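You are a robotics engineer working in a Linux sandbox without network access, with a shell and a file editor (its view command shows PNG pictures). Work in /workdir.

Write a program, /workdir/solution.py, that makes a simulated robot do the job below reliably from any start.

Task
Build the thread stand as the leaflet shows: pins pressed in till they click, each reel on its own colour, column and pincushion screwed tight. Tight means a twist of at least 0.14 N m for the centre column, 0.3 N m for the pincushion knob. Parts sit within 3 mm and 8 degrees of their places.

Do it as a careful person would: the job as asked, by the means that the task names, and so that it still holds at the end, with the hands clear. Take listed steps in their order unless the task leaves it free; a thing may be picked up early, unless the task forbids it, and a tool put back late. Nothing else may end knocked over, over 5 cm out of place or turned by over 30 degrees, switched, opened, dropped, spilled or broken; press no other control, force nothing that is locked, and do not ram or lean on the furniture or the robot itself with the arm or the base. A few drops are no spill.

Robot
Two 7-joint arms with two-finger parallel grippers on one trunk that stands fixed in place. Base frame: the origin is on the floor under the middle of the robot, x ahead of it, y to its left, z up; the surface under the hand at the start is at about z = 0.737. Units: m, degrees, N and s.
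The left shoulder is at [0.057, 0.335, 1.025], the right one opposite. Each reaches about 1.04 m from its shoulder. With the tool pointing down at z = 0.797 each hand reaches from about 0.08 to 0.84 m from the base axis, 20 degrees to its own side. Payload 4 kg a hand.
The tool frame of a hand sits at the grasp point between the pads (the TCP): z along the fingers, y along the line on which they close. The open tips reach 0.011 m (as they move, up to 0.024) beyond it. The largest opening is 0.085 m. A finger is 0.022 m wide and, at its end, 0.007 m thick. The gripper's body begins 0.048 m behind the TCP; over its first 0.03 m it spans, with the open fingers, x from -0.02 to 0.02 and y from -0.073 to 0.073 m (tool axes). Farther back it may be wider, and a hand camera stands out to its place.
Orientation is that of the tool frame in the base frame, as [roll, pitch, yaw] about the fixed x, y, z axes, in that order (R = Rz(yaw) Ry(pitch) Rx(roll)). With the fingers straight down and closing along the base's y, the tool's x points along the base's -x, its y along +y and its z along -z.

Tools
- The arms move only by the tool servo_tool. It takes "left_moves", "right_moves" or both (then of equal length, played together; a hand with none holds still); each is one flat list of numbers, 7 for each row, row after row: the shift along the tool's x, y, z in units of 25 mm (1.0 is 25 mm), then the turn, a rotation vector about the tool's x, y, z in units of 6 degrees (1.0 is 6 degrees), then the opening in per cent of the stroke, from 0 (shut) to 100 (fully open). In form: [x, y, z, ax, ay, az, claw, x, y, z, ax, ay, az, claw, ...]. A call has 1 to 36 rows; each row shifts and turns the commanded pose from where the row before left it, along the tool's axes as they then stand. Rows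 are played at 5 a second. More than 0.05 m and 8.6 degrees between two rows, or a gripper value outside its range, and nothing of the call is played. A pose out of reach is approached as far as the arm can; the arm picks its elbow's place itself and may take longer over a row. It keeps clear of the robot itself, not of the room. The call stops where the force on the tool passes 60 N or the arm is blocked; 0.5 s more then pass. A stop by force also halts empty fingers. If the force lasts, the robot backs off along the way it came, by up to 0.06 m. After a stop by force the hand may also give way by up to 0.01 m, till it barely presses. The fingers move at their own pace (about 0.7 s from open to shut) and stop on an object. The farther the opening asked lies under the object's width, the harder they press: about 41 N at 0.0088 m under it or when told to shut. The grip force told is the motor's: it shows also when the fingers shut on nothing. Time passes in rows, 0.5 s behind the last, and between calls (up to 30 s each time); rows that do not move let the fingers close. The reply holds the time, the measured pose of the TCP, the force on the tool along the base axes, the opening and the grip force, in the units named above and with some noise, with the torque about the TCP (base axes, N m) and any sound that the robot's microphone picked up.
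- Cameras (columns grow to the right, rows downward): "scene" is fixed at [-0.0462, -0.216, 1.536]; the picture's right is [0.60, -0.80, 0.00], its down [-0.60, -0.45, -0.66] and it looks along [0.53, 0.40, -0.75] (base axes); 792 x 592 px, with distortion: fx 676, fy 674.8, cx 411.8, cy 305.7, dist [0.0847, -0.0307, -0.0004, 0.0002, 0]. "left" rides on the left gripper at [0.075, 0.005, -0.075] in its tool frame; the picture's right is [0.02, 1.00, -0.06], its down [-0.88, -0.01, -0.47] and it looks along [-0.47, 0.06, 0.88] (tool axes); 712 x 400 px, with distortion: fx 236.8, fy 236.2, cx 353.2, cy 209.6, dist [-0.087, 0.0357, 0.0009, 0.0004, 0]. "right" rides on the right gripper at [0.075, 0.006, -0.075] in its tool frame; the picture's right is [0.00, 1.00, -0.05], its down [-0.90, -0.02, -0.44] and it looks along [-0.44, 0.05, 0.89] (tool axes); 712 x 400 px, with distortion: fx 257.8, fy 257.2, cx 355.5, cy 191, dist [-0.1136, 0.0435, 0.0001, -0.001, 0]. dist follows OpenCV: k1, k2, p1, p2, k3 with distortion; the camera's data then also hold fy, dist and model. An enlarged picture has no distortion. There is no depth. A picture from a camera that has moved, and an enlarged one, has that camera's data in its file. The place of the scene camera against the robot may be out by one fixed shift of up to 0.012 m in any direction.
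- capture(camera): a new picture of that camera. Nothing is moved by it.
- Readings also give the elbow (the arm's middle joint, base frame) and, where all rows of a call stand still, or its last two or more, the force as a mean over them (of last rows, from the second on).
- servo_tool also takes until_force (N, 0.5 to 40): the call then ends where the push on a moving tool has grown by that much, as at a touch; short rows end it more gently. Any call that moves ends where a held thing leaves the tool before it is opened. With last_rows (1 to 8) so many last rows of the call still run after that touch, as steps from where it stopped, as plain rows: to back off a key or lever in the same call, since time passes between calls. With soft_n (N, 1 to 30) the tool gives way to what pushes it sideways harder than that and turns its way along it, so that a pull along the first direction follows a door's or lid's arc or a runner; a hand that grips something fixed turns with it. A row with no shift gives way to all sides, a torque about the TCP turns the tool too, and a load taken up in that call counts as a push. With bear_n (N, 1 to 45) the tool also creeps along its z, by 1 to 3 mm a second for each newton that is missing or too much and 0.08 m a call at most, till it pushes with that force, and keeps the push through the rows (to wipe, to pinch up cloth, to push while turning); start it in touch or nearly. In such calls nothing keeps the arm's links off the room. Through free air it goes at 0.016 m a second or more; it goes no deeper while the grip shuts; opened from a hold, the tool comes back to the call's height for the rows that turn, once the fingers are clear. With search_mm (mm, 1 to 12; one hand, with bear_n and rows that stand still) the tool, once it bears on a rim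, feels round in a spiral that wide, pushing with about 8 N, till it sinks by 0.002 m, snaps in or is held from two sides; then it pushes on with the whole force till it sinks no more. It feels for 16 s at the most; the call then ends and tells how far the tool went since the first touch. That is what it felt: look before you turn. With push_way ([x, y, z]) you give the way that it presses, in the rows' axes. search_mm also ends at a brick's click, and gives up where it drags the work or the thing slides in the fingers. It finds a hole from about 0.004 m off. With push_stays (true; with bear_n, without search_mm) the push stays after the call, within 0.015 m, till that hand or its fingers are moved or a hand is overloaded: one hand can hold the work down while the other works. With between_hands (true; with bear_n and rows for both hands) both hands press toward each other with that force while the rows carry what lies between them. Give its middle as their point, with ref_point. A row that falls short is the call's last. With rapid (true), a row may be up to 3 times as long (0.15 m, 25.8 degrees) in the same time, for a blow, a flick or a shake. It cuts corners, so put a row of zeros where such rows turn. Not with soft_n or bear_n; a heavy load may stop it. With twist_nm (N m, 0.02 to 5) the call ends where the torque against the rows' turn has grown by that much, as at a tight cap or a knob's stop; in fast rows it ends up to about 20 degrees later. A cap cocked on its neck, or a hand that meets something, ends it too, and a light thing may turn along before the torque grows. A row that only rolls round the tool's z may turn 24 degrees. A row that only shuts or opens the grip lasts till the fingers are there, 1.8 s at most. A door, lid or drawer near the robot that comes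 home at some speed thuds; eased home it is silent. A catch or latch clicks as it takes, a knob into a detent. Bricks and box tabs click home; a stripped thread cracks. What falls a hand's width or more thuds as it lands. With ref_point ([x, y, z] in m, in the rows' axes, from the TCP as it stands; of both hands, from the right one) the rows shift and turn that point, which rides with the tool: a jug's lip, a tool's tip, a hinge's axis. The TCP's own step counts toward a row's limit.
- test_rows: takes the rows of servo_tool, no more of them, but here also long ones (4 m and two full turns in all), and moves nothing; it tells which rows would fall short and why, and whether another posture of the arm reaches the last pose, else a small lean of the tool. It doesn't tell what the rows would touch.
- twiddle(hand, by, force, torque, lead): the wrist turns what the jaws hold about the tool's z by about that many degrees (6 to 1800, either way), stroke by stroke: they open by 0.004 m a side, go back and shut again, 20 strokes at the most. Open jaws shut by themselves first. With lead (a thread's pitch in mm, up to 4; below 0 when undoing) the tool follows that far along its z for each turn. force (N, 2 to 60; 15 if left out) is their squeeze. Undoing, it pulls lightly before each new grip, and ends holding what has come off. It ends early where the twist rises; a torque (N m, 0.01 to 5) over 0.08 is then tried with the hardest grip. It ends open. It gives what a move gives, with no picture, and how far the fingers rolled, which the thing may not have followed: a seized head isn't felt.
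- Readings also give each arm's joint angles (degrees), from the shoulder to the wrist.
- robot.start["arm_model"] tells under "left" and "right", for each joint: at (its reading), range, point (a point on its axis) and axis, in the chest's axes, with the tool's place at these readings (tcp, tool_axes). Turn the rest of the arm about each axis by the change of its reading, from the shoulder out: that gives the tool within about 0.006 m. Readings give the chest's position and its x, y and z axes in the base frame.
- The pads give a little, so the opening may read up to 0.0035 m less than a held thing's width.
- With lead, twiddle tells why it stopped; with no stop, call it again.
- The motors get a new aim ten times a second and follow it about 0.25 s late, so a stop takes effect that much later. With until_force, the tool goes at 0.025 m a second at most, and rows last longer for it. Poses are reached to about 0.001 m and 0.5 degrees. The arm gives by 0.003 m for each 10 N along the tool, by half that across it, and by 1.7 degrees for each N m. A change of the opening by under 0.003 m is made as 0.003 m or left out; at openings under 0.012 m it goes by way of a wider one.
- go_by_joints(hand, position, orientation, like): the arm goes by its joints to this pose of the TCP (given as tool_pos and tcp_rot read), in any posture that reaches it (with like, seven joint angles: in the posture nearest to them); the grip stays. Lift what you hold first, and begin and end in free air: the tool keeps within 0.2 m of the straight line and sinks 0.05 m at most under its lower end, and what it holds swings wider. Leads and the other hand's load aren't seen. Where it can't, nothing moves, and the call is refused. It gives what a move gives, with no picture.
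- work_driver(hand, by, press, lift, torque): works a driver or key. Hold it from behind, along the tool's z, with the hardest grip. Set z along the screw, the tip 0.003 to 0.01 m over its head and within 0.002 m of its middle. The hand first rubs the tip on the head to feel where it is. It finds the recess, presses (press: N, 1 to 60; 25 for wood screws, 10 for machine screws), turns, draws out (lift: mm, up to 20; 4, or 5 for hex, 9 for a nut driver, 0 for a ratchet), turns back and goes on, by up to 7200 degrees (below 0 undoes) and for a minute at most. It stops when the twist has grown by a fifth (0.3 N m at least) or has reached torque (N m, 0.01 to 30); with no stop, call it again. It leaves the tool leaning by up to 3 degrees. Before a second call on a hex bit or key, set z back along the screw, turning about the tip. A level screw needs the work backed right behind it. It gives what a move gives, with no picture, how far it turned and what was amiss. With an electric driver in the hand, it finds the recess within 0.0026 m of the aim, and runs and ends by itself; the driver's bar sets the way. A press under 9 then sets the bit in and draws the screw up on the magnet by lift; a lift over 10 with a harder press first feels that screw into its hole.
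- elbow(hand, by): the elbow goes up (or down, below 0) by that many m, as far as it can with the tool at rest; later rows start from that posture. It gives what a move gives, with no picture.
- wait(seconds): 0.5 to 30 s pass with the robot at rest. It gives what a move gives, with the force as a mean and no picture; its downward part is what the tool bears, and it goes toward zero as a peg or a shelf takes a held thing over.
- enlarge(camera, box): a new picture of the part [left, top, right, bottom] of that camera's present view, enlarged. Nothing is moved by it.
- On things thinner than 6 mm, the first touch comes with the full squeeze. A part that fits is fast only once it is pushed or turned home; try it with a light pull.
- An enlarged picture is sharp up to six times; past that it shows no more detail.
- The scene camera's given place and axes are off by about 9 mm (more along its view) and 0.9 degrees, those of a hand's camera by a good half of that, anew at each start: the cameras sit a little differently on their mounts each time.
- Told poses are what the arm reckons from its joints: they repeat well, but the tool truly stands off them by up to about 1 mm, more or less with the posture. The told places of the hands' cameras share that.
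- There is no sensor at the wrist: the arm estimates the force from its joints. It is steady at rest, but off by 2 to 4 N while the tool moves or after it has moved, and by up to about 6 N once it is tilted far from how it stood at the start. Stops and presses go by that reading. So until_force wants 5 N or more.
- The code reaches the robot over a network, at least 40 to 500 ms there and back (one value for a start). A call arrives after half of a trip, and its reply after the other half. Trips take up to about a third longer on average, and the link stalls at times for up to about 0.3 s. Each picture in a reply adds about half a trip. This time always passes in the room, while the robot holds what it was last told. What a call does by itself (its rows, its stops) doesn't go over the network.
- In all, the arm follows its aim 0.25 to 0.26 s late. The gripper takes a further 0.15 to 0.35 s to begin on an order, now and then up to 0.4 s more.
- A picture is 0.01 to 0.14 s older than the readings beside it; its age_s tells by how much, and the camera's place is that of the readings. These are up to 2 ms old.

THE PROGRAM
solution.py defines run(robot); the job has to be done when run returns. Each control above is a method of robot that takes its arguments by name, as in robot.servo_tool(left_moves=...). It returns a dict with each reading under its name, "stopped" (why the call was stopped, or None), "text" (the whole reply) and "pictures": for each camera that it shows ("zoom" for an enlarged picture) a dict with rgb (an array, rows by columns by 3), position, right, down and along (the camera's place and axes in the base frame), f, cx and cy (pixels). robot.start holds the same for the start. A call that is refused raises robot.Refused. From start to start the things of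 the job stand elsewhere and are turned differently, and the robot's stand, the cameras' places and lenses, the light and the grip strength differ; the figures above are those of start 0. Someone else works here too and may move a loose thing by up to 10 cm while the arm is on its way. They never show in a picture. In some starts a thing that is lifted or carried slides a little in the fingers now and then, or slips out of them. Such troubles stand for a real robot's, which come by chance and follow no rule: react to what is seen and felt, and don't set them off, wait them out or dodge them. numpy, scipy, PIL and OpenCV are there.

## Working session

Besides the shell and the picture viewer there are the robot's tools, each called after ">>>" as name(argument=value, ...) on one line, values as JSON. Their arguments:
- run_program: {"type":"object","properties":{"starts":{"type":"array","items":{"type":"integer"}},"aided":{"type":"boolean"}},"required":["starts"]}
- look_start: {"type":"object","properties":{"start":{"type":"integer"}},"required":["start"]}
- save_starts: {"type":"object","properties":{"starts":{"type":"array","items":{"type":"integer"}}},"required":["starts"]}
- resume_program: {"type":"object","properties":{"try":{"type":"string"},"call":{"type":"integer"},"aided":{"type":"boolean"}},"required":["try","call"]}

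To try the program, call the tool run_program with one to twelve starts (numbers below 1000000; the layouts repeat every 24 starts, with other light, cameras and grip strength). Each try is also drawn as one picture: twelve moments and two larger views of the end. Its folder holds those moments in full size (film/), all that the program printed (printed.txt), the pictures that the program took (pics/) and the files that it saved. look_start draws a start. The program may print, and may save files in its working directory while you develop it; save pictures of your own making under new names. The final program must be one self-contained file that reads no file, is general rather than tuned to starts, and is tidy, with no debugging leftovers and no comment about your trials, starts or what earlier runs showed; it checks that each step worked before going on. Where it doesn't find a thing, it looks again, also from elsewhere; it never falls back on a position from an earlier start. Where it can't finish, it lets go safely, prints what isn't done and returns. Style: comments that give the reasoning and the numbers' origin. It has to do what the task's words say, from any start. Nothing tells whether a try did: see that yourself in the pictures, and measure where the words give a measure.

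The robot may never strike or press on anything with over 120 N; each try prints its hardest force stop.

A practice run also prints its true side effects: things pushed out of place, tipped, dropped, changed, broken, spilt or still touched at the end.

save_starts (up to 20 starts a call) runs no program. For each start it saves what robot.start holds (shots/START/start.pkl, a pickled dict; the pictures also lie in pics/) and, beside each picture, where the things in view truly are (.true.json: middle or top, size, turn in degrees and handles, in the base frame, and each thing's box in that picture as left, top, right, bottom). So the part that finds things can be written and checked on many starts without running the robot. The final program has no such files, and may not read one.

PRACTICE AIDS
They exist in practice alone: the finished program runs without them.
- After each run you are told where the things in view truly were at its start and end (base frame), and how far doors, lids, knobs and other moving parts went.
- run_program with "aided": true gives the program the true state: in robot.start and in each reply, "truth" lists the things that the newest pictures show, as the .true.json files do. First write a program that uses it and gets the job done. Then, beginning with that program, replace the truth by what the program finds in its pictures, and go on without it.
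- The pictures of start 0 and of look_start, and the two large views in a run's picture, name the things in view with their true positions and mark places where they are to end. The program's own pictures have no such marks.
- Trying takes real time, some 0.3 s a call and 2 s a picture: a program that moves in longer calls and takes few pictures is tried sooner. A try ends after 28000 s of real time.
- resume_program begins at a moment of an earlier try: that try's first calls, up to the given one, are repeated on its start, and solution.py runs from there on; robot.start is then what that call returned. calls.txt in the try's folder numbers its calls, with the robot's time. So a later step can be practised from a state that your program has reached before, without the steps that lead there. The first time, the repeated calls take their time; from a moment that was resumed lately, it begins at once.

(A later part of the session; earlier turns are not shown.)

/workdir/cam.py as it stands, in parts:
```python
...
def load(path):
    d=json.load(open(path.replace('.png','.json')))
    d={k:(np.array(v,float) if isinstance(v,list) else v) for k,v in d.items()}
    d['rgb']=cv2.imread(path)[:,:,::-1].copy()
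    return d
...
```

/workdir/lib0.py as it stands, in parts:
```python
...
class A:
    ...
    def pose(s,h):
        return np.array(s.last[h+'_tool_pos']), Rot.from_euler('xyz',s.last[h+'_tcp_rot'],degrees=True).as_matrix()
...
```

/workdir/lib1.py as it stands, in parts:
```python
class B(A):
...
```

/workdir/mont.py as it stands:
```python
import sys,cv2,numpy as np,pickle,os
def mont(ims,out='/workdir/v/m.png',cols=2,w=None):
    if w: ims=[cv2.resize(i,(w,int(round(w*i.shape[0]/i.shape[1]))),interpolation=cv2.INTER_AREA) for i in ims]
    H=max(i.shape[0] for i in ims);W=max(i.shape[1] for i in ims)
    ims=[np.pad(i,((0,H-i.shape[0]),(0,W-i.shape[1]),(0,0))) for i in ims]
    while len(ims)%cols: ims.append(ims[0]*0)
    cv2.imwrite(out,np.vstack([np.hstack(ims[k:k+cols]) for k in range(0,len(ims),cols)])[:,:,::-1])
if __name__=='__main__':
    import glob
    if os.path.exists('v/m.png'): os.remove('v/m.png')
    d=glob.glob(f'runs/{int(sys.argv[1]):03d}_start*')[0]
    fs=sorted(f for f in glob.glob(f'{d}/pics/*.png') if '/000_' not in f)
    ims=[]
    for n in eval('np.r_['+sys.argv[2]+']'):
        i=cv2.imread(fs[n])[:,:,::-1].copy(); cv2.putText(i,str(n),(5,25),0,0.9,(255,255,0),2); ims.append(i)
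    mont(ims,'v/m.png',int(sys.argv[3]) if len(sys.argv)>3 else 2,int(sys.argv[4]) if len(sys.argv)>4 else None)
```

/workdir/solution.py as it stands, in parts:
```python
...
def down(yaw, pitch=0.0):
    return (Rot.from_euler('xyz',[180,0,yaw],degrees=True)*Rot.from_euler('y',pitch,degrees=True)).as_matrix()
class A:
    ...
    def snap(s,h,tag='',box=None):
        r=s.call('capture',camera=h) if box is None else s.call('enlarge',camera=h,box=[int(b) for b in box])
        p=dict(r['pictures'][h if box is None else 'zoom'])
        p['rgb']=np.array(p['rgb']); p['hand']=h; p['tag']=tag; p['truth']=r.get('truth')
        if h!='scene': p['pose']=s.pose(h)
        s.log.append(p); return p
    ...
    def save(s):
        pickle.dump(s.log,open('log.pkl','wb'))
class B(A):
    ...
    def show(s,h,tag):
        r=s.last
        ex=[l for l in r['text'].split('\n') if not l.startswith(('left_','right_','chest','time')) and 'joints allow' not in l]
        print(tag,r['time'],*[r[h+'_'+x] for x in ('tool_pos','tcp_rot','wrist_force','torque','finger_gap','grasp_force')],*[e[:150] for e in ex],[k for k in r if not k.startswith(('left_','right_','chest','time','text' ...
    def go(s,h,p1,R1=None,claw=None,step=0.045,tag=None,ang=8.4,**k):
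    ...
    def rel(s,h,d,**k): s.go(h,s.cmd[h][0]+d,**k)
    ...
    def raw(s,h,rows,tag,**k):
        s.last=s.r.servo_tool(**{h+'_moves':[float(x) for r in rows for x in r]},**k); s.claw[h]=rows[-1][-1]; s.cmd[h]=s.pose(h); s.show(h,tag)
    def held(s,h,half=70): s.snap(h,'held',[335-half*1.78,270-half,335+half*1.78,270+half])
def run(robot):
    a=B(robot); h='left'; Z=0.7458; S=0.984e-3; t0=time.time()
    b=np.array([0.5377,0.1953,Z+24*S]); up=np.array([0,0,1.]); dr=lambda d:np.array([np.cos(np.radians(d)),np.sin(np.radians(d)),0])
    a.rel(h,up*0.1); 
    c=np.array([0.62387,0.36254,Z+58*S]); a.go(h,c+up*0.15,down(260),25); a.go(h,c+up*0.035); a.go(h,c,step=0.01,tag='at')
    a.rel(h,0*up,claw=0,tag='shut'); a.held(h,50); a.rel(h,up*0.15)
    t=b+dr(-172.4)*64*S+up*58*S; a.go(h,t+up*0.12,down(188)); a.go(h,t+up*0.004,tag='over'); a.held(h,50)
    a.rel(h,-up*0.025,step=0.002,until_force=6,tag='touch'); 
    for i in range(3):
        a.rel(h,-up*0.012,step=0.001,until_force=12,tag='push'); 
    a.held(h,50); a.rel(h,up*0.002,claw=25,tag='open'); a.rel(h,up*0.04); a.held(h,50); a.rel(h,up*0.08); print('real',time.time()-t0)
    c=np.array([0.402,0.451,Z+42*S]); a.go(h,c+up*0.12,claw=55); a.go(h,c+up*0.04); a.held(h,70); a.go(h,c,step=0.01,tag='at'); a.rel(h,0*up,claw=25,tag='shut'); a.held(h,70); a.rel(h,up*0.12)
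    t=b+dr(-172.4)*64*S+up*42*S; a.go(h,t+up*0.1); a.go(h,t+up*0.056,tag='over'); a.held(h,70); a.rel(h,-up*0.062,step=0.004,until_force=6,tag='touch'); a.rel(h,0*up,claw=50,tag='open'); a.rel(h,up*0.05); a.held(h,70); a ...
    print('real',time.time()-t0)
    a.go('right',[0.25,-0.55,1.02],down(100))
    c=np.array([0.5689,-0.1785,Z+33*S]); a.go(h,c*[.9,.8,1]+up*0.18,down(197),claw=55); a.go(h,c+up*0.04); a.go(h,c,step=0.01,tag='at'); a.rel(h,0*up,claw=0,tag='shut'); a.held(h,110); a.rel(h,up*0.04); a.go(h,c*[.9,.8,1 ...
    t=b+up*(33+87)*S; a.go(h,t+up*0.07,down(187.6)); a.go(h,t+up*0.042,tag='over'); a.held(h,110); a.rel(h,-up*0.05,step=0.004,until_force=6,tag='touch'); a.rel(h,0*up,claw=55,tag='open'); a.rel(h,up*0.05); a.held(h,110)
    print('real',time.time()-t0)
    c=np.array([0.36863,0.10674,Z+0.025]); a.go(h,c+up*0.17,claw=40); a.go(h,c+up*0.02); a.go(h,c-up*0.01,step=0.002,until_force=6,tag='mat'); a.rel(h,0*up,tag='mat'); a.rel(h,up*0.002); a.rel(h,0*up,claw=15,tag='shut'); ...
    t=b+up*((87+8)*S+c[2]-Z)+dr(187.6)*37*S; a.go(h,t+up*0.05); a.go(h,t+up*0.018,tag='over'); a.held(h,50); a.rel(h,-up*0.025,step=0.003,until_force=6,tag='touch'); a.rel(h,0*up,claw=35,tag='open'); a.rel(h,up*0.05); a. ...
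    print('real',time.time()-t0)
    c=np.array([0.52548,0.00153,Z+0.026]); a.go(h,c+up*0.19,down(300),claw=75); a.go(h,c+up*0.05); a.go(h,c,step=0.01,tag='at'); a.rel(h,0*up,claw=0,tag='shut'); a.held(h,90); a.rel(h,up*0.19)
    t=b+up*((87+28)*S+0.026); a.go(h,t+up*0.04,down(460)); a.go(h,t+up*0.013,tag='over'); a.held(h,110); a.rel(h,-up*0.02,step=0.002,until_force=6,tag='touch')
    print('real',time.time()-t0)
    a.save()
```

View /workdir/v/m.png

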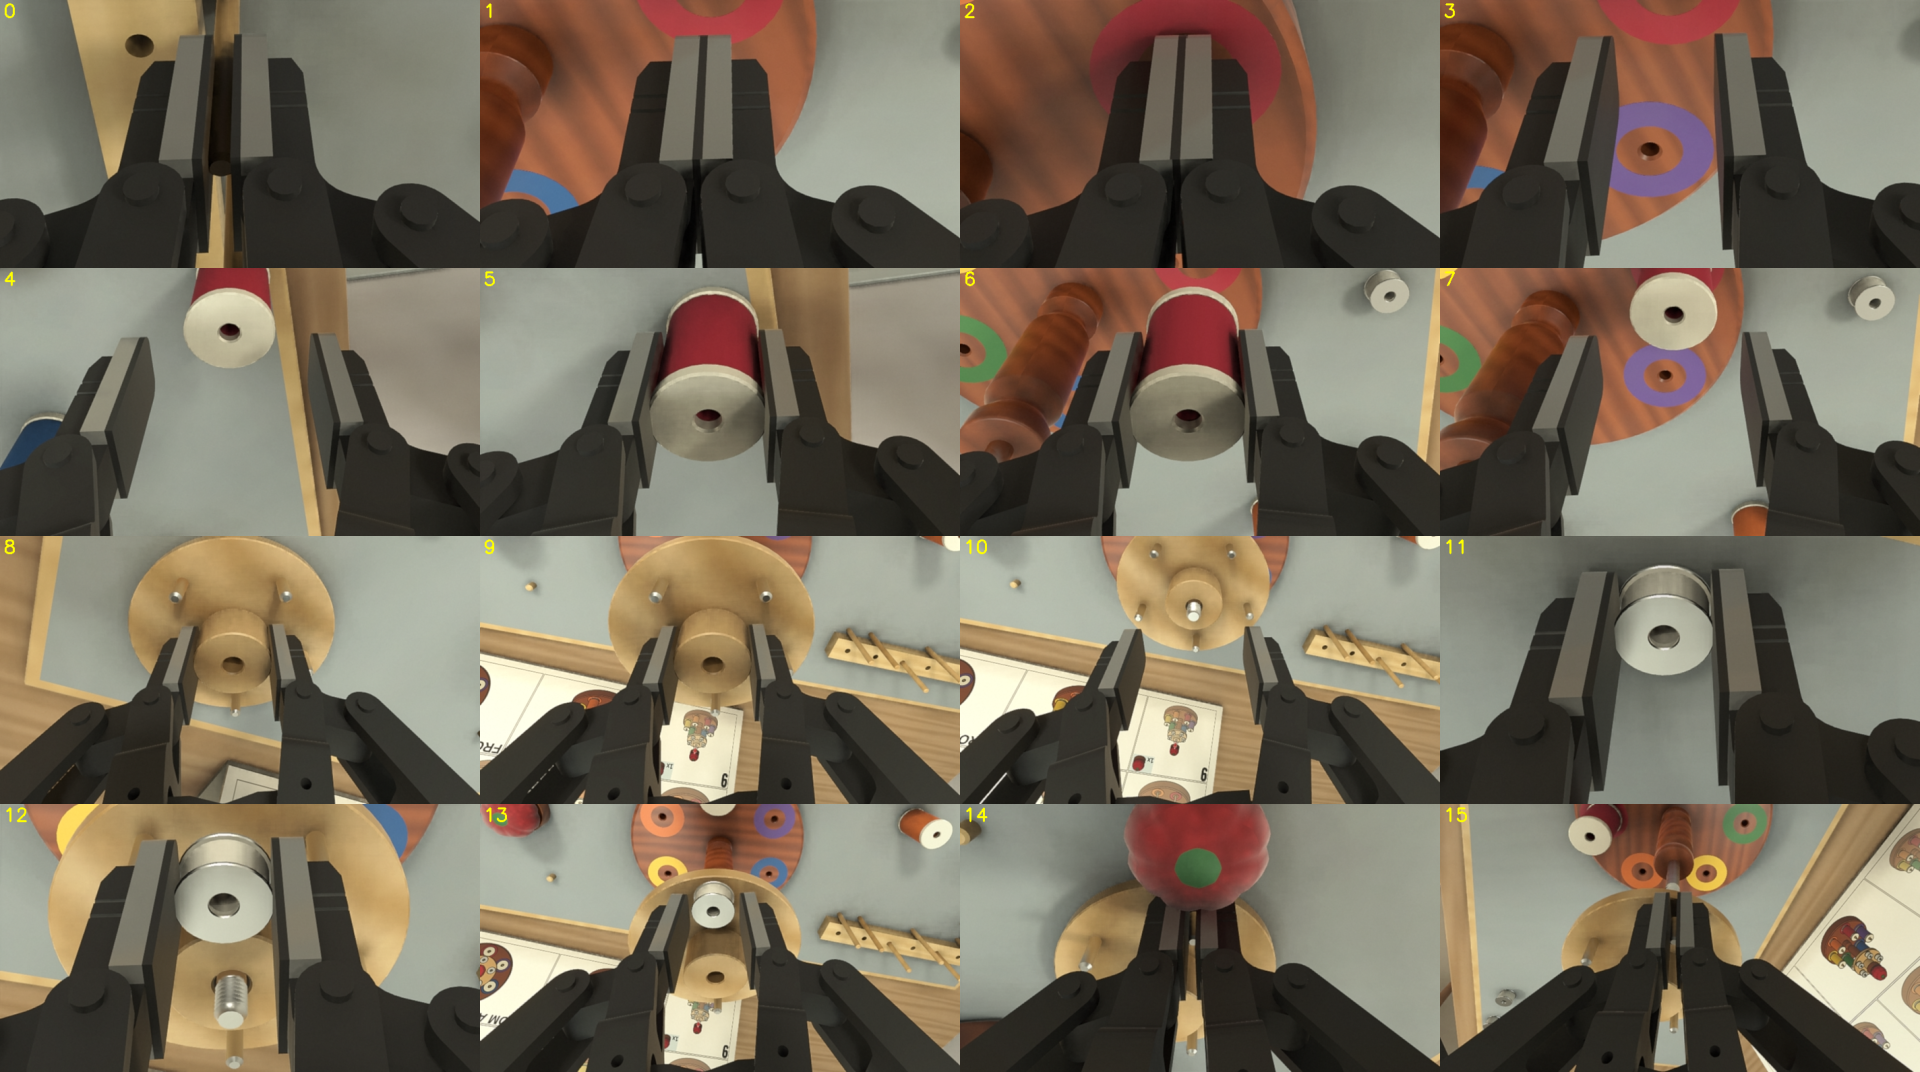

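```bash
cd /workdir; ls runs/010_start0/film; sed -n '48,58p;100,121p' runs/010_start0/calls.txt | tr '\n' ';'; python3 - <<'E'
from mont import *
import glob
L=pickle.load(open('runs/010_start0/log.pkl','rb'))
for k in (0,1,10,11,12,13,14):
    print(k,L[k]['pose'][0],[(t['name'][-4:],t['centre'],t['tilt'],t['foot_top_z']) for t in L[k]['truth'] if ('pin' in t['name'] and k<2) or (k>2 and 'bobbin' in t['name'] and t['centre'][1]>-0.05 and t['centre'][1]<0.22)])
f=sorted(glob.glob('runs/010_start0/film/*'))
mont([L[12]['rgb'],L[13]['rgb']]+[cv2.imread(x)[60:460,40:752,::-1] for x in f[-3:-1]])
E
```

```text
00_118s.png
01_157s.png
02_168s.png
03_178s.png
04_189s.png
05_199s.png
06_212s.png
07_223s.png
08_237s.png
09_249s.png
10_267s.png
11_270s.png
48 159.2 s servo_tool;49 160.8 s servo_tool;50 162.2 s servo_tool;51 163.6 s servo_tool;52 165.0 s servo_tool;53 165.3 s enlarge;54 167.6 s servo_tool;55 168.4 s servo_tool;56 171.0 s servo_tool;57 171.1 s enlarge;58 174.4 s servo_tool;100 237.9 s servo_tool;101 238.8 s servo_tool;102 240.2 s servo_tool;103 240.3 s enlarge;104 242.1 s servo_tool;105 244.2 s servo_tool;106 245.8 s servo_tool;107 246.0 s enlarge;108 248.2 s servo_tool;109 249.4 s servo_tool;110 250.4 s servo_tool;111 250.6 s enlarge;112 254.1 s servo_tool;113 255.6 s servo_tool;114 257.4 s servo_tool;115 259.0 s servo_tool;116 259.2 s enlarge;117 261.6 s servo_tool;118 267.0 s servo_tool;119 267.9 s servo_tool;120 268.0 s enlarge;121 269.4 s servo_tool;0 [0.6241 0.3626 0.8024] [(' pin', [0.624, 0.362, 0.776], 0, [0.746, 0.807]), (' pin', [0.628, 0.394, 0.776], 0, [0.746, 0.807]), (' pin', [0.657, 0.443, 0.776], 0, [0.746, 0.807])]
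1 [0.4752 0.1878 0.8312] [(' pin', [0.624, 0.364, 0.776], 0, [0.746, 0.807]), (' pin', [0.628, 0.394, 0.776], 0, [0.746, 0.807]), (' pin', [0.657, 0.443, 0.776], 0, [0.746, 0.807])]
10 [0.5371 0.1956 0.9368] [('bbin', [0.369, 0.106, 0.752], 0, [0.746, 0.757]), ('tier', [0.537, 0.195, 0.867], 0, [0.853, 0.881])]
11 [0.3682 0.1066 0.7712] [('bbin', [0.369, 0.107, 0.752], 1, [0.746, 0.757]), ('tier', [0.537, 0.195, 0.867], 0, [0.853, 0.881])]
12 [0.5025 0.1895 0.9065] [('bbin', [0.502, 0.189, 0.887], 1, [0.882, 0.893]), ('tier', [0.537, 0.195, 0.867], 0, [0.853, 0.881])]
13 [0.5018 0.1902 0.9437] [('bbin', [0.502, 0.19, 0.917], 1, [0.911, 0.923]), ('tier', [0.538, 0.195, 0.917], 1, [0.902, 0.931])]
14 [ 0.5242 -0.0013  0.7779] [('tier', [0.515, 0.042, 0.76], 0, [0.746, 0.773])]
```

View /workdir/v/m.png

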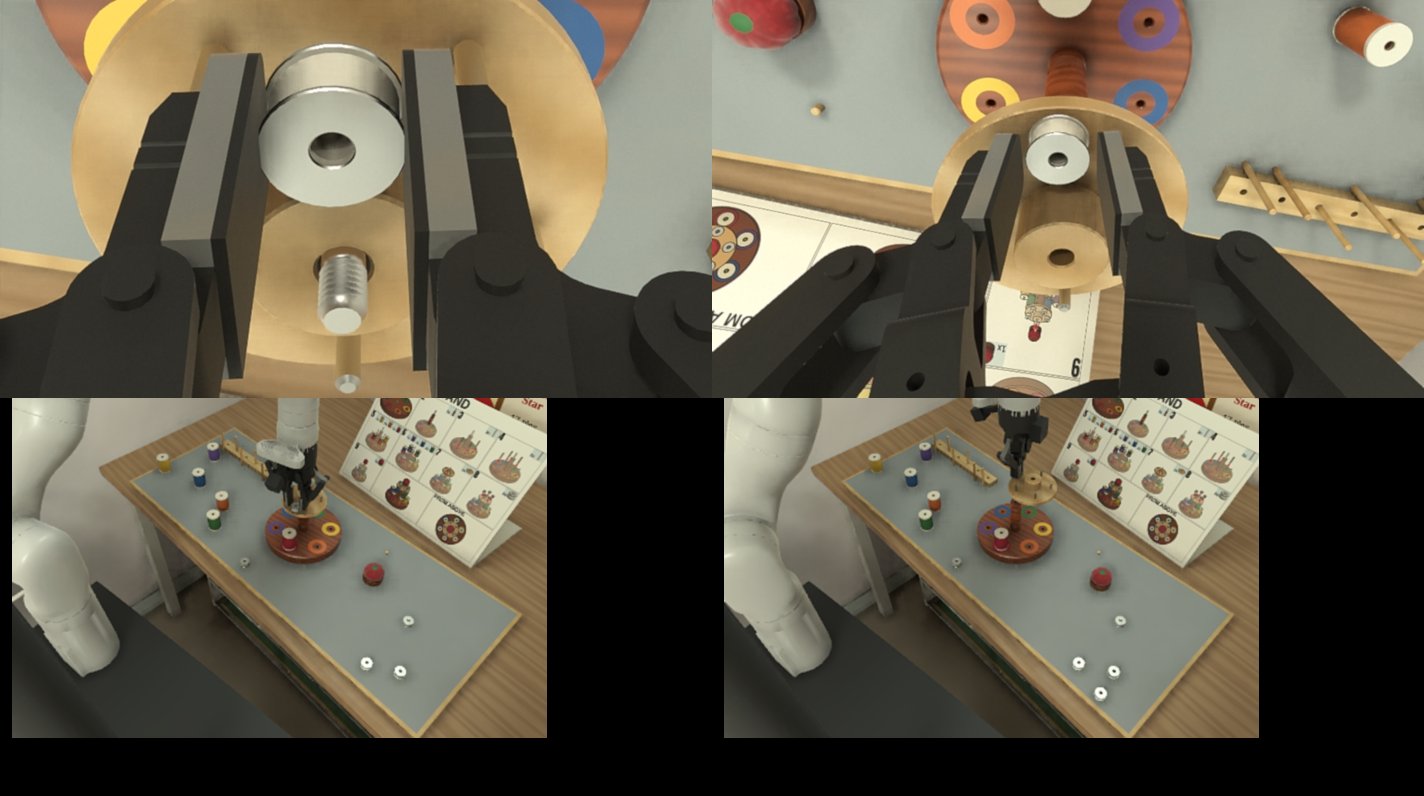

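```bash
cd /workdir; python3 - <<'E'
s=open('solution.py').read()
s=s.replace("""a.held(h,50); a.rel(h,up*0.15)
""","""a.held(h,70)
    for i in range(5): a.rel(h,up*0.03,tag='lift')
    a.last=robot.wait(seconds=2); a.show(h,'w')
    if a.last['left_finger_gap']<0.003:
        print([t for t in a.snap('scene')['truth'] if 'pin' in t['name']])
        c=np.array([0.6275,0.3945,Z+58*S]); a.go(h,c+up*0.05,down(260),25); a.go(h,c,step=0.01,tag='at'); a.rel(h,0*up,claw=0,tag='shut'); a.rel(h,up*0.15,tag='lift')
""").replace("down(197),claw=55","down(161),claw=55").replace("a.held(h,50)","a.held(h,70)")
s=s.replace("""    print('real',time.time()-t0)
    a.save()""","""    print('real',time.time()-t0)
    for k in range(5):
        a.raw(h,[[0,0,0,0,0,3.5,0]]*13,'turn',bear_n=8,twist_nm=0.35)
        if a.last['stopped']: break
        a.raw(h,[[0,0,0,0,0,0,65]]+[[0,0,0,0,0,-3.5,65]]*13+[[0,0,0,0,0,0,0]],'back')
    for k in range(4): a.raw(h,[[0,0,0,0,0,.25,0]]*2,'more')
    a.held(h,110)
    print('real',time.time()-t0)
    a.save()""")
open('solution.py','w').write(s)
E
```

```text
(no output)
```

>>> resume_program(try="runs/008_start0", call=47, aided=true)

```text
start 0: the program ran to its end; ended at 354 s after 94 calls; force stops 0; side effects: stand cushion is still touched; picture: runs/011_start0/film.png
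truly, at the start (base frame, m): thread stand base middle [0.538, 0.195, 0.764], turned -83.0 degrees; red cotton reel middle [0.402, 0.451, 0.768], turned 144.0 degrees; orange cotton reel middle [0.489, 0.404, 0.768], turned 115.0 degrees; yellow cotton reel middle [0.501, 0.625, 0.768], turned 83.0 degrees; green cotton reel middle [0.43, 0.375, 0.768], turned 128.0 degrees; blue cotton reel middle [0.516, 0.511, 0.768], turned -165.0 degrees; purple cotton reel middle [0.616, 0.558, 0.768], turned -11.0 degrees; wound bobbin middle [0.388, 0.243, 0.752], turned 49.0 degrees; wound bobbin middle [0.371, -0.151, 0.752], turned 22.0 degrees; wound bobbin middle [0.369, 0.106, 0.752], turned -87.0 degrees; wound bobbin middle [0.475, -0.112, 0.752], turned 75.0 degrees; wound bobbin middle [0.347, -0.095, 0.752], turned -36.0 degrees; bobbin tier middle [0.569, -0.179, 0.76], turned 107.0 degrees; spool pin middle [0.624, 0.362, 0.776], turned 114.0 degrees; spool pin middle [0.627, 0.394, 0.776], turned -19.0 degrees; spool pin middle [0.657, 0.443, 0.776], turned 81.0 degrees
truly, at the end (base frame, m): thread stand base middle [0.538, 0.195, 0.764], turned -84.0 degrees; red cotton reel middle [0.475, 0.188, 0.791], turned 145.0 degrees; orange cotton reel middle [0.489, 0.404, 0.768], turned 115.0 degrees; yellow cotton reel middle [0.501, 0.625, 0.768], turned 83.0 degrees; green cotton reel middle [0.43, 0.375, 0.768], turned 128.0 degrees; wound bobbin middle [0.388, 0.243, 0.752], turned 49.0 degrees; wound bobbin middle [0.371, -0.151, 0.752], turned 22.0 degrees; wound bobbin middle [0.512, 0.22, 0.867], turned -142.0 degrees; wound bobbin middle [0.475, -0.112, 0.752], turned 75.0 degrees; wound bobbin middle [0.347, -0.095, 0.752], turned -36.0 degrees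; bobbin tier middle [0.538, 0.195, 0.867], turned 83.0 degrees; spool pin middle [0.475, 0.188, 0.788], turned 42.0 degrees; spool pin middle [0.628, 0.394, 0.776], turned -19.0 degrees; spool pin middle [0.658, 0.443, 0.776], turned 81.0 degrees; spool pin middle [0.641, 0.479, 0.776], turned 35.0 degrees; centre column middle [0.538, 0.195, 0.83], turned -69.0 degrees
13] 0.0204 29.1 
touch 248.8 [0.501, 0.1902, 0.8859] [179.7, 0.1, -172.4] [0.0, -1.8, 0.0] [0.49, 0.19, -0.05] 0.0204 28.7 stopped in row 9 (left hand): the force on the tool changed by as much as was asked; the commanded pose now lies on the row's line, as far along as th 
open 250.0 [0.5014, 0.1915, 0.8862] [179.7, 0.1, -172.4] [0.4, -0.8, 0.5] [0.22, 0.22, 0.03] 0.0296 0.0 
real 165.85498213768005
at 259.5 [0.5255, 0.0013, 0.7728] [-180.0, -0.2, -60.0] [0.2, -0.9, 0.5] [0.22, 0.03, 0.16] 0.0636 0.1 
shut 261.4 [0.5256, 0.0014, 0.773] [-180.0, -0.3, -60.0] [1.4, -0.5, 0.5] [0.19, 0.19, 0.1] 0.0432 40.7 
over 268.7 [0.5379, 0.1964, 0.9211] [179.7, 0.4, 99.8] [-0.2, -2.0, 0.1] [0.45, -0.08, 0.08] 0.0432 40.8 
touch 270.7 [0.5381, 0.1955, 0.9177] [179.8, 0.4, 99.8] [0.3, -1.9, 0.9] [0.38, 0.22, -0.05] 0.0432 40.6 stopped in row 5 (left hand): the force on the tool changed by as much as was asked; the commanded pose now lies on the row's line, as far along as th 
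real 198.14410829544067
turn 278.4 [0.5395, 0.1952, 0.915] [180.0, 0.2, -172.7] [0.8, -1.1, 6.5] [0.34, 0.13, -0.1] 0.0435 40.4 
back 285.5 [0.5374, 0.1955, 0.9104] [179.6, 0.3, 100.2] [0.0, -2.0, -1.2] [0.38, 0.25, -0.06] 0.0435 40.7 
turn 293.3 [0.5369, 0.1949, 0.9093] [179.7, 0.0, -173.1] [-2.1, -1.2, 7.8] [0.45, 0.45, 0.0] 0.0435 41.0 
back 300.6 [0.5377, 0.1953, 0.9054] [179.8, 0.3, 99.9] [-0.4, 0.2, -1.2] [0.07, 0.02, 0.04] 0.0435 41.0 
turn 308.4 [0.5372, 0.195, 0.904] [180.0, -0.1, -172.8] [-1.8, -1.0, 7.7] [0.55, 0.32, 0.0] 0.0435 40.5 
back 315.7 [0.5375, 0.1957, 0.8997] [179.8, 0.4, 100.2] [1.4, -0.6, 0.2] [0.13, 0.3, -0.03] 0.0435 40.7 
turn 324.6 [0.5369, 0.195, 0.8986] [179.9, 0.0, -173.0] [-1.0, -1.9, 6.9] [0.53, 0.57, 0.0] 0.0435 40.8 
back 332.4 [0.5377, 0.1953, 0.8942] [179.9, 0.4, 100.1] [0.2, -1.5, -0.5] [0.27, 0.0, -0.04] 0.0435 40.4 
turn 342.3 [0.5372, 0.1949, 0.8931] [-179.9, 0.1, -173.0] [-1.4, -0.7, 8.3] [0.51, 0.52, 0.07] 0.0435 40.4 
back 349.9 [0.5378, 0.1954, 0.8889] [179.9, 0.2, 100.2] [0.4, -1.3, 2.9] [0.17, 0.31, 0.05] 0.0428 40.9 
more 351.0 [0.5378, 0.1953, 0.8889] [180.0, 0.2, 97.2] [-0.9, -0.7, 2.9] [0.04, 0.16, -0.03] 0.0428 40.3 
more 352.0 [0.5379, 0.1953, 0.8889] [180.0, 0.2, 94.0] [0.7, -1.4, 2.9] [0.16, 0.22, 0.01] 0.0428 40.9 
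more 353.1 [0.5379, 0.1954, 0.8889] [-180.0, 0.2, 91.2] [-0.5, -1.3, 2.7] [0.27, 0.03, -0.1] 0.0428 40.1 
more 354.1 [0.5379, 0.1953, 0.8889] [-180.0, 0.1, 88.0] [1.9, -1.9, 1.5] [0.3, 0.34, 0.06] 0.0428 40.3 
real 488.5598990917206
```

```bash
cd /workdir; d=$(ls -d runs/* | tail -1); echo $d; head -n -19 $d/printed.txt | sed 's/  */ /g; s/the force on the tool changed.*as t /F /' | grep -v "^at"; python3 mont.py 11 0:4,-9,-4:0 3 480
```

```text
runs/011_start0
shut 165.0 [0.6241, 0.3626, 0.8024] [179.8, 0.1, -100.1] [0.6, -2.2, 1.6] [0.44, -0.12, 0.04] 0.006 38.8 
lift 166.4 [0.6238, 0.3622, 0.8333] [179.9, 0.1, -100.1] [-0.4, -0.8, 0.8] [0.2, -0.01, -0.07] 0.006 38.6 
lift 167.2 [0.6239, 0.3629, 0.862] [179.8, 0.1, -100.1] [0.8, -0.9, -0.8] [0.07, 0.15, 0.0] 0.006 38.9 
lift 168.1 [0.6243, 0.3621, 0.8925] [179.9, 0.1, -100.2] [0.9, -1.0, -1.1] [0.21, 0.3, 0.02] 0.006 39.0 
lift 169.0 [0.6235, 0.3628, 0.9227] [179.8, 0.1, -100.1] [1.1, -2.2, -1.3] [0.49, 0.26, -0.01] 0.006 38.6 
lift 169.8 [0.6241, 0.363, 0.9526] [179.9, 0.1, -100.1] [0.3, -1.2, -0.8] [0.31, 0.0, -0.1] 0.006 38.2 
w 172.5 [0.624, 0.3626, 0.9523] [179.8, 0.1, -100.1] [0.3, -1.0, -0.7] [0.29, -0.04, -0.05] 0.006 38.9 
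over 176.2 [0.4752, 0.1869, 0.8304] [-179.9, -0.1, -172.0] [-0.4, -1.3, 0.9] [0.2, 0.02, -0.1] 0.006 38.7 
touch 178.1 [0.4752, 0.1869, 0.8258] [-179.9, -0.2, -172.0] [0.1, -0.9, 1.6] [0.3, 0.11, 0.0] 0.006 38.7 stopped in row 5 (left hand): the force on the tool changed by as much as was asked; the commanded pose now lies on the row's line, as far along as th 
push 180.2 [0.4754, 0.1875, 0.8252] [-179.9, -0.2, -171.9] [-1.0, -1.0, 2.5] [0.33, -0.02, 0.01] 0.006 39.1 stopped in row 7 (left hand): the force on the tool changed by as much as was asked; the commanded pose now lies on the row's line, as far along as th 
push 183.4 [0.4755, 0.1876, 0.815] [180.0, -0.2, -172.0] [-1.9, -0.1, 5.7] [0.3, 0.02, 0.04] 0.006 38.7 heard: snap ['heard']
push 185.9 [0.4754, 0.1879, 0.8142] [180.0, -0.1, -172.0] [-0.4, -0.1, 1.5] [0.07, -0.01, 0.09] 0.006 38.7 stopped in row 9 (left hand): the force on the tool changed by as much as was asked; the commanded pose now lies on the row's line, as far along as th 
open 187.5 [0.476, 0.1869, 0.8162] [180.0, -0.1, -172.0] [-0.7, 0.7, -0.1] [-0.05, -0.09, 0.07] 0.0207 0.1 
real 63.16140174865723
shut 196.4 [0.4022, 0.4504, 0.7869] [-179.9, -0.1, -172.0] [0.6, -0.6, -0.3] [0.23, 0.07, 0.05] 0.0299 32.5 
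over 202.2 [0.4757, 0.1865, 0.8661] [-179.9, -0.1, -172.0] [-0.2, -0.2, -1.2] [-0.02, 0.06, 0.0] 0.0299 32.7 
touch 206.3 [0.475, 0.1873, 0.8105] [-179.9, -0.2, -172.0] [-0.7, -0.7, 1.4] [0.09, 0.05, 0.04] 0.0299 32.4 stopped in row 16 (left hand): F 
open 207.6 [0.475, 0.1873, 0.8105] [-179.9, -0.2, -172.0] [-0.6, -1.2, 0.9] [0.12, 0.03, 0.05] 0.0428 0.0 
real 100.11523270606995
shut 219.3 [0.5694, -0.1789, 0.7779] [179.9, 0.2, 160.9] [-1.1, -0.2, -0.9] [0.03, -0.08, 0.04] 0.0332 40.9 
over 225.8 [0.5385, 0.1939, 0.9291] [179.7, 0.1, -172.4] [-0.8, -0.4, -0.5] [0.15, -0.03, -0.07] 0.0332 40.0 
touch 227.2 [0.5382, 0.194, 0.9282] [179.7, 0.1, -172.4] [-0.2, -1.3, 0.6] [0.34, 0.07, 0.04] 0.0332 40.4 stopped in row 2 (left hand): the force on the tool changed by as much as was asked; the commanded pose now lies on the row's line, as far along as th 
open 228.4 [0.5382, 0.194, 0.9282] [179.7, 0.1, -172.4] [0.2, -1.3, 0.5] [0.31, 0.09, 0.04] 0.0473 0.1 
real 127.17973709106445
mat 237.2 [0.3693, 0.1061, 0.7692] [179.8, 0.1, -172.4] [0.4, -0.6, 0.1] [0.19, 0.0, 0.02] 0.0343 0.0 stopped in row 14 (left hand): F 
mat 238.1 [0.3692, 0.1063, 0.7692] [179.7, 0.1, -172.4] [0.2, -0.6, -0.2] [0.19, 0.02, 0.01] 0.0343 0.0 
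shut 240.4 [0.3692, 0.1065, 0.7713] [179.8, 0.2, -172.4] [0.6, -0.9, 0.0] [0.16, 0.14, 0.09] 0.0204 29.5 
over 246.0 [0.5017, 0.1908, 0.9066] [179.7, 0.1, -172.4] [0.6, -0.6, -0.3] [0.15, 0.21, -0.13] 0.0204 29.1 
touch 248.8 [0.501, 0.1902, 0.8859] [179.7, 0.1, -172.4] [0.0, -1.8, 0.0] [0.49, 0.19, -0.05] 0.0204 28.7 stopped in row 9 (left hand): the force on the tool changed by as much as was asked; the commanded pose now lies on the row's line, as far along as th 
open 250.0 [0.5014, 0.1915, 0.8862] [179.7, 0.1, -172.4] [0.4, -0.8, 0.5] [0.22, 0.22, 0.03] 0.0296 0.0 
real 165.85498213768005
```

View /workdir/v/m.png

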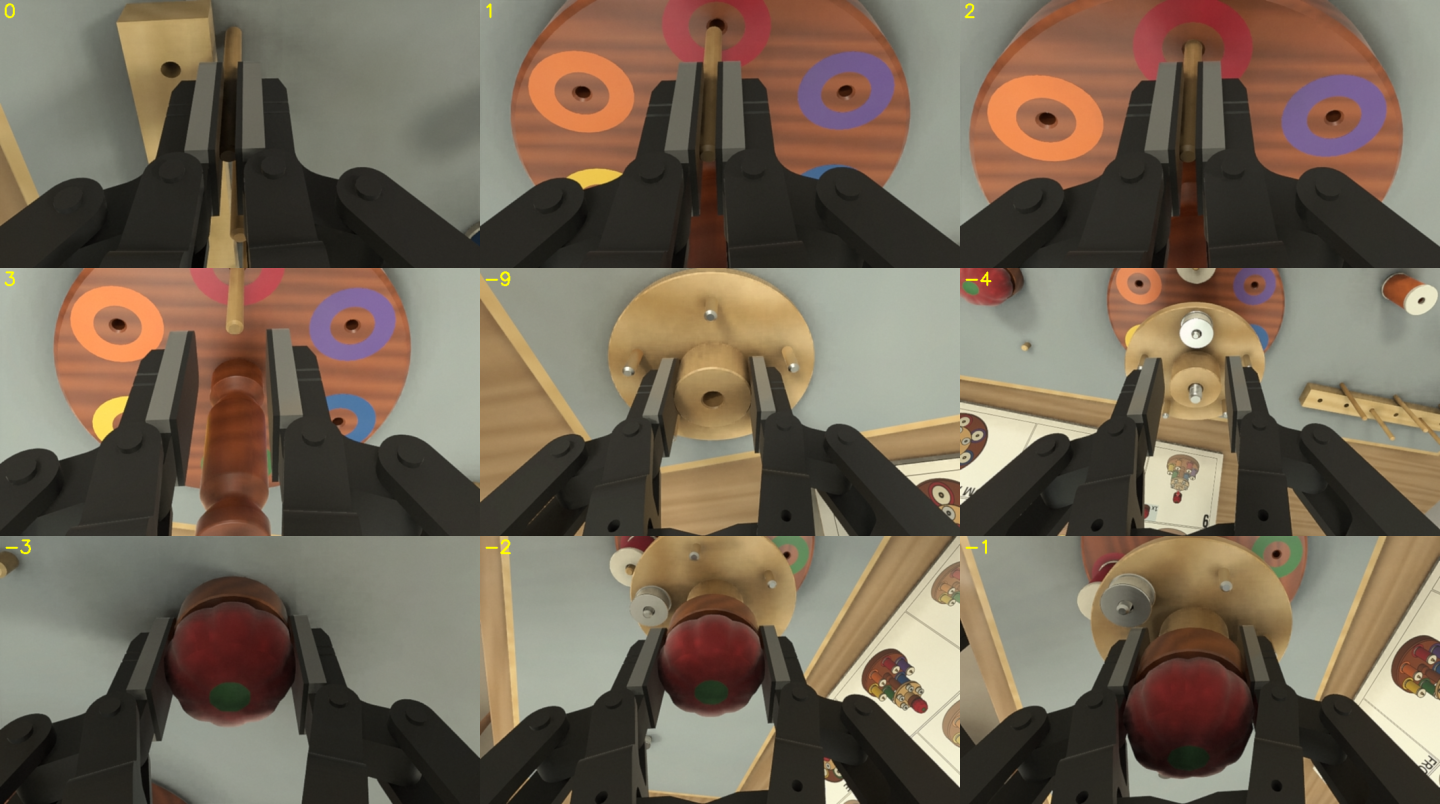

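```bash
cd /workdir; mkdir -p src
cat > src/a_head.py <<'E'
"""Builds the thread stand: column, pins, reels, bobbin tier, bobbins, pincushion.

The hand cameras are first calibrated on the base's coloured rings and on the
finger pads. Every part is then found by fitting the outline of its model to
the pictures, looked at again from close by before it is taken, and measured
once more in the fingers, in the same picture as its seat. Heights, forces and
sounds tell whether it went home, and a last look confirms it.

Lengths are in metres and angles in degrees unless a name says otherwise.
"""
import itertools

import cv2
import numpy as np
from scipy.ndimage import maximum_filter
from scipy.optimize import least_squares, linear_sum_assignment
from scipy.spatial.transform import Rotation

MM = 0.001
UP = np.array([0.0, 0.0, 1.0])


class Failure(Exception):
    """A step did not work; the message says why."""


def unit(v):
    return v / np.maximum(np.linalg.norm(v, axis=-1, keepdims=True), 1e-12)


def heading(angle):
    """The level unit vector at that bearing."""
    a = np.radians(angle)
    return np.stack([np.cos(a), np.sin(a), 0 * a], -1)


def bearing(v):
    return np.degrees(np.arctan2(v[1], v[0]))


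def wrap(angle, period=360.0):
    return (angle + period / 2) % period - period / 2


def apart(a, b):
    """The level distance between two points."""
    return float(np.hypot(a[0] - b[0], a[1] - b[1]))


def at_height(p, z):
    return np.array([p[0], p[1], z])


def tool_axes(yaw, pitch=0.0):
    """Fingers down, camera side toward `yaw`; a positive pitch raises the camera side."""
    return Rotation.from_euler("ZXY", [yaw, 180, pitch], degrees=True).as_matrix()


E
cat lib0.py lib1.py > solution.py; cat >> solution.py <<'E'
def run(robot):
    a=B(robot); up=np.array([0,0,1.]); h='left'; t0=time.time()
    e=lambda p:np.round((a.pose(h)[0]-p)*1e4).astype(int).tolist()
    p=np.array([0.5,0.2,0.95]); a.go(h,p,down(260)); print('start',e(p))
    for i in range(3): a.last=robot.wait(seconds=1); print('wait',e(p))
    for d in ([1,0,0],[-1,0,0],[0,1,0],[0,-1,0]):
        out=[]
        for i in range(10): a.rel(h,np.array(d)*0.0002); out.append(e(p))
        print(d,out)
    for k,(p,yaw) in enumerate((([0.45,0.3,0.93],200),([0.55,0.15,0.93],330),([0.4,0.15,0.93],400))):
        p=np.array(p); a.go(h,p+up*0.05,down(yaw)); a.go(h,p+up*0.02); out=[e(p)]
        for i in range(6): a.rel(h,-up*0.002); out.append(e(p))
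        print('open',out)
        a.go(h,p+up*0.05+[0,0.1,0],down(yaw)); a.go(h,p+up*0.05); a.go(h,p+up*0.02); out=[e(p)]
        for i in range(8): a.rel(h,(p-a.pose(h)[0])*[.6,.6,0]-up*0.001); out.append(e(p))
        print('closed',out)
    print(time.time()-t0,t0)
E
```

```text
(no output)
```

>>> run_program(starts=[7,12], aided=true)

```text
start 7: the program ran to its end; ended at 95 s after 101 calls; force stops 0; side effects: none; picture: runs/012_start7/film.png
truly, at the start (base frame, m): thread stand base middle [0.351, -0.114, 0.766], turned -111.0 degrees; red cotton reel middle [0.269, 0.185, 0.769], turned -90.0 degrees; orange cotton reel middle [0.414, 0.332, 0.769], turned 15.0 degrees; yellow cotton reel middle [0.345, 0.21, 0.769], turned -167.0 degrees; green cotton reel middle [0.398, 0.071, 0.769], turned -114.0 degrees; blue cotton reel middle [0.359, 0.151, 0.769], turned -96.0 degrees; purple cotton reel middle [0.442, 0.177, 0.769], turned 148.0 degrees; wound bobbin middle [0.324, -0.315, 0.754], turned 116.0 degrees; wound bobbin middle [0.473, -0.262, 0.754], turned 124.0 degrees; wound bobbin middle [0.444, -0.552, 0.746], turned 135.0 degrees; wound bobbin middle [0.281, -0.292, 0.754], turned -60.0 degrees; wound bobbin middle [0.301, -0.472, 0.754], turned 16.0 degrees; bobbin tier middle [0.534, -0.383, 0.762], turned 105.0 degrees; spool pin middle [0.506, 0.109, 0.778], turned -85.0 degrees; spool pin middle [0.504, 0.147, 0.778], turned -38.0 degrees; spool pin middle [0.501, 0.185, 0.778], turned -161.0 degrees
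truly, at the end (base frame, m): thread stand base middle [0.351, -0.114, 0.766], turned -111.0 degrees; red cotton reel middle [0.269, 0.185, 0.769], turned -90.0 degrees; orange cotton reel middle [0.414, 0.332, 0.769], turned 15.0 degrees; yellow cotton reel middle [0.345, 0.21, 0.769], turned -167.0 degrees; green cotton reel middle [0.398, 0.071, 0.769], turned -114.0 degrees; blue cotton reel middle [0.359, 0.151, 0.769], turned -96.0 degrees; purple cotton reel middle [0.442, 0.177, 0.769], turned 148.0 degrees; wound bobbin middle [0.324, -0.315, 0.754], turned 116.0 degrees; wound bobbin middle [0.473, -0.262, 0.754], turned 124.0 degrees; wound bobbin middle [0.444, -0.552, 0.746], turned 135.0 degrees; wound bobbin middle [0.281, -0.292, 0.754], turned -60.0 degrees; wound bobbin middle [0.301, -0.472, 0.754], turned 16.0 degrees; bobbin tier middle [0.534, -0.383, 0.762], turned 105.0 degrees; spool pin middle [0.506, 0.109, 0.778], turned -85.0 degrees; spool pin middle [0.504, 0.147, 0.778], turned -38.0 degrees; spool pin middle [0.501, 0.185, 0.778], turned -161.0 degrees
start [2, 1, 0]
wait [0, 1, -1]
wait [0, 1, 0]
wait [0, 1, 0]
[1, 0, 0] [[0, 2, 0], [0, 1, 0], [0, 2, 0], [8, -4, -1], [8, -3, 0], [8, -3, 0], [8, -3, 0], [17, 7, 0], [22, -2, -1], [21, -1, -1]]
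[-1, 0, 0] [[21, -1, 0], [21, -1, -1], [16, 4, 1], [16, 3, 2], [16, 3, 1], [8, -5, -1], [9, -4, 0], [0, 1, -2], [-1, 1, -1], [-1, 1, -1]]
[0, 1, 0] [[-1, 1, -1], [-1, 1, -1], [-1, 1, -1], [9, 11, 0], [9, 10, -1], [9, 11, 0], [9, 10, 0], [5, 22, -1], [5, 17, 0], [5, 17, 0]]
[0, -1, 0] [[5, 17, 0], [5, 17, 0], [5, 17, 0], [5, 17, 0], [5, 17, 0], [-2, 7, 1], [-2, 8, 2], [-2, 8, 1], [-2, 9, 1], [-2, 8, 1]]
open [[-5, 0, 202], [2, 3, 180], [1, 4, 169], [5, 5, 147], [4, 3, 123], [3, 5, 103], [2, 2, 82]]
closed [[4, -5, 203], [-1, 9, 193], [2, -7, 181], [-7, 0, 174], [8, 5, 162], [-6, 3, 155], [1, -3, 143], [1, -4, 134], [4, 7, 129]]
open [[-1, 5, 209], [3, 4, 187], [0, 2, 167], [2, 3, 147], [1, 5, 127], [5, 2, 109], [3, 3, 93]]
closed [[2, 2, 221], [1, 5, 202], [-4, -6, 191], [3, 6, 179], [-4, -6, 169], [2, 4, 159], [2, 5, 150], [-4, -5, 136], [3, 4, 126]]
open [[2, 1, 209], [1, 2, 190], [1, 2, 168], [1, 3, 148], [-3, 5, 127], [-3, 4, 105], [-2, 4, 85]]
closed [[-2, -1, 204], [0, -1, 201], [1, -2, 186], [-1, -1, 186], [1, 0, 165], [2, 0, 165], [-1, -1, 156], [4, -4, 142], [2, -3, 132]]
53.98469877243042 1799074430.6055765

start 12: the program ran to its end; ended at 114 s after 101 calls; force stops 0; side effects: none; picture: runs/012_start12/film.png
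truly, at the start (base frame, m): thread stand base middle [0.474, -0.074, 0.766], turned -73.0 degrees; red cotton reel middle [0.423, 0.252, 0.77], turned 96.0 degrees; orange cotton reel middle [0.295, 0.032, 0.77], turned -96.0 degrees; yellow cotton reel middle [0.305, 0.178, 0.77], turned 104.0 degrees; green cotton reel middle [0.472, 0.044, 0.77], turned 144.0 degrees; blue cotton reel middle [0.311, 0.135, 0.77], turned 65.0 degrees; purple cotton reel middle [0.437, 0.326, 0.77], turned 116.0 degrees; wound bobbin middle [0.356, -0.082, 0.754], turned 28.0 degrees; wound bobbin middle [0.345, -0.478, 0.754], turned 101.0 degrees; wound bobbin middle [0.313, -0.351, 0.754], turned -177.0 degrees; wound bobbin middle [0.454, -0.252, 0.754], turned 75.0 degrees; wound bobbin middle [0.438, -0.446, 0.754], turned -67.0 degrees; bobbin tier middle [0.588, -0.391, 0.762], turned -18.0 degrees; spool pin middle [0.56, 0.098, 0.779], turned -89.0 degrees; spool pin middle [0.559, 0.137, 0.779], turned -73.0 degrees; spool pin middle [0.531, 0.171, 0.779], turned 173.0 degrees
truly, at the end (base frame, m): thread stand base middle [0.474, -0.074, 0.766], turned -73.0 degrees; red cotton reel middle [0.423, 0.252, 0.77], turned 96.0 degrees; orange cotton reel middle [0.295, 0.032, 0.77], turned -96.0 degrees; yellow cotton reel middle [0.305, 0.178, 0.77], turned 104.0 degrees; green cotton reel middle [0.472, 0.044, 0.77], turned 144.0 degrees; blue cotton reel middle [0.311, 0.135, 0.77], turned 65.0 degrees; purple cotton reel middle [0.437, 0.326, 0.77], turned 116.0 degrees; wound bobbin middle [0.356, -0.082, 0.754], turned 28.0 degrees; wound bobbin middle [0.345, -0.478, 0.754], turned 101.0 degrees; wound bobbin middle [0.313, -0.351, 0.754], turned -177.0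 degrees; wound bobbin middle [0.454, -0.252, 0.754], turned 75.0 degrees; wound bobbin middle [0.438, -0.446, 0.754], turned -67.0 degrees; bobbin tier middle [0.588, -0.391, 0.762], turned -18.0 degrees; spool pin middle [0.56, 0.098, 0.779], turned -89.0 degrees; spool pin middle [0.559, 0.137, 0.779], turned -73.0 degrees; spool pin middle [0.531, 0.171, 0.779], turned 173.0 degrees
start [3, 8, -4]
wait [2, 3, -4]
wait [2, 3, -4]
wait [2, 3, -4]
[1, 0, 0] [[2, 3, -4], [2, 3, -4], [2, 3, -4], [11, 2, -6], [11, 2, -6], [11, 2, -6], [11, 2, -6], [11, 2, -6], [21, -2, -4], [20, -2, -4]]
[-1, 0, 0] [[21, -2, -4], [21, -2, -3], [21, -2, -4], [12, 2, -5], [12, 2, -6], [12, 2, -6], [12, 2, -6], [12, 2, -6], [1, 3, -3], [1, 3, -4]]
[0, 1, 0] [[1, 3, -4], [1, 3, -4], [1, 3, -4], [4, 15, -4], [4, 14, -5], [4, 14, -4], [4, 14, -5], [4, 14, -5], [8, 24, -4], [8, 23, -4]]
[0, -1, 0] [[8, 23, -4], [8, 23, -4], [5, 15, -3], [5, 15, -3], [5, 15, -3], [5, 15, -3], [5, 15, -3], [0, 2, -4], [1, 4, -4], [0, 4, -4]]
open [[2, 5, 206], [0, 8, 183], [0, 7, 158], [2, 5, 137], [3, 6, 127], [6, 8, 99], [4, 6, 79]]
closed [[7, 2, 195], [6, 4, 190], [-2, -2, 181], [0, 1, 168], [-4, 1, 161], [-5, 0, 150], [7, -1, 139], [-4, 1, 129], [-4, 1, 118]]
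open [[3, 8, 204], [1, 3, 186], [3, 4, 163], [4, 5, 145], [-1, 4, 125], [3, 6, 99], [4, 5, 90]]
closed [[5, 8, 208], [-1, -5, 200], [0, -3, 187], [4, 7, 178], [-1, -7, 164], [3, 7, 158], [-2, -5, 143], [-3, -4, 136], [0, 7, 124]]
open [[1, 6, 199], [3, 5, 189], [3, 3, 167], [2, 5, 146], [4, 4, 125], [1, 3, 104], [4, 4, 84]]
closed [[10, 5, 206], [-5, 5, 191], [8, 4, 184], [-6, -4, 174], [-4, 8, 163], [5, -5, 154], [5, 4, 144], [-7, -4, 135], [8, 4, 123]]
62.52186059951782 1799074425.9043593
```

```bash
cd /workdir; ls runs
```

```text
003_start5
006_start0
007_start0
008_start0
009_start0
010_start0
011_start0
012_start12
012_start7
```

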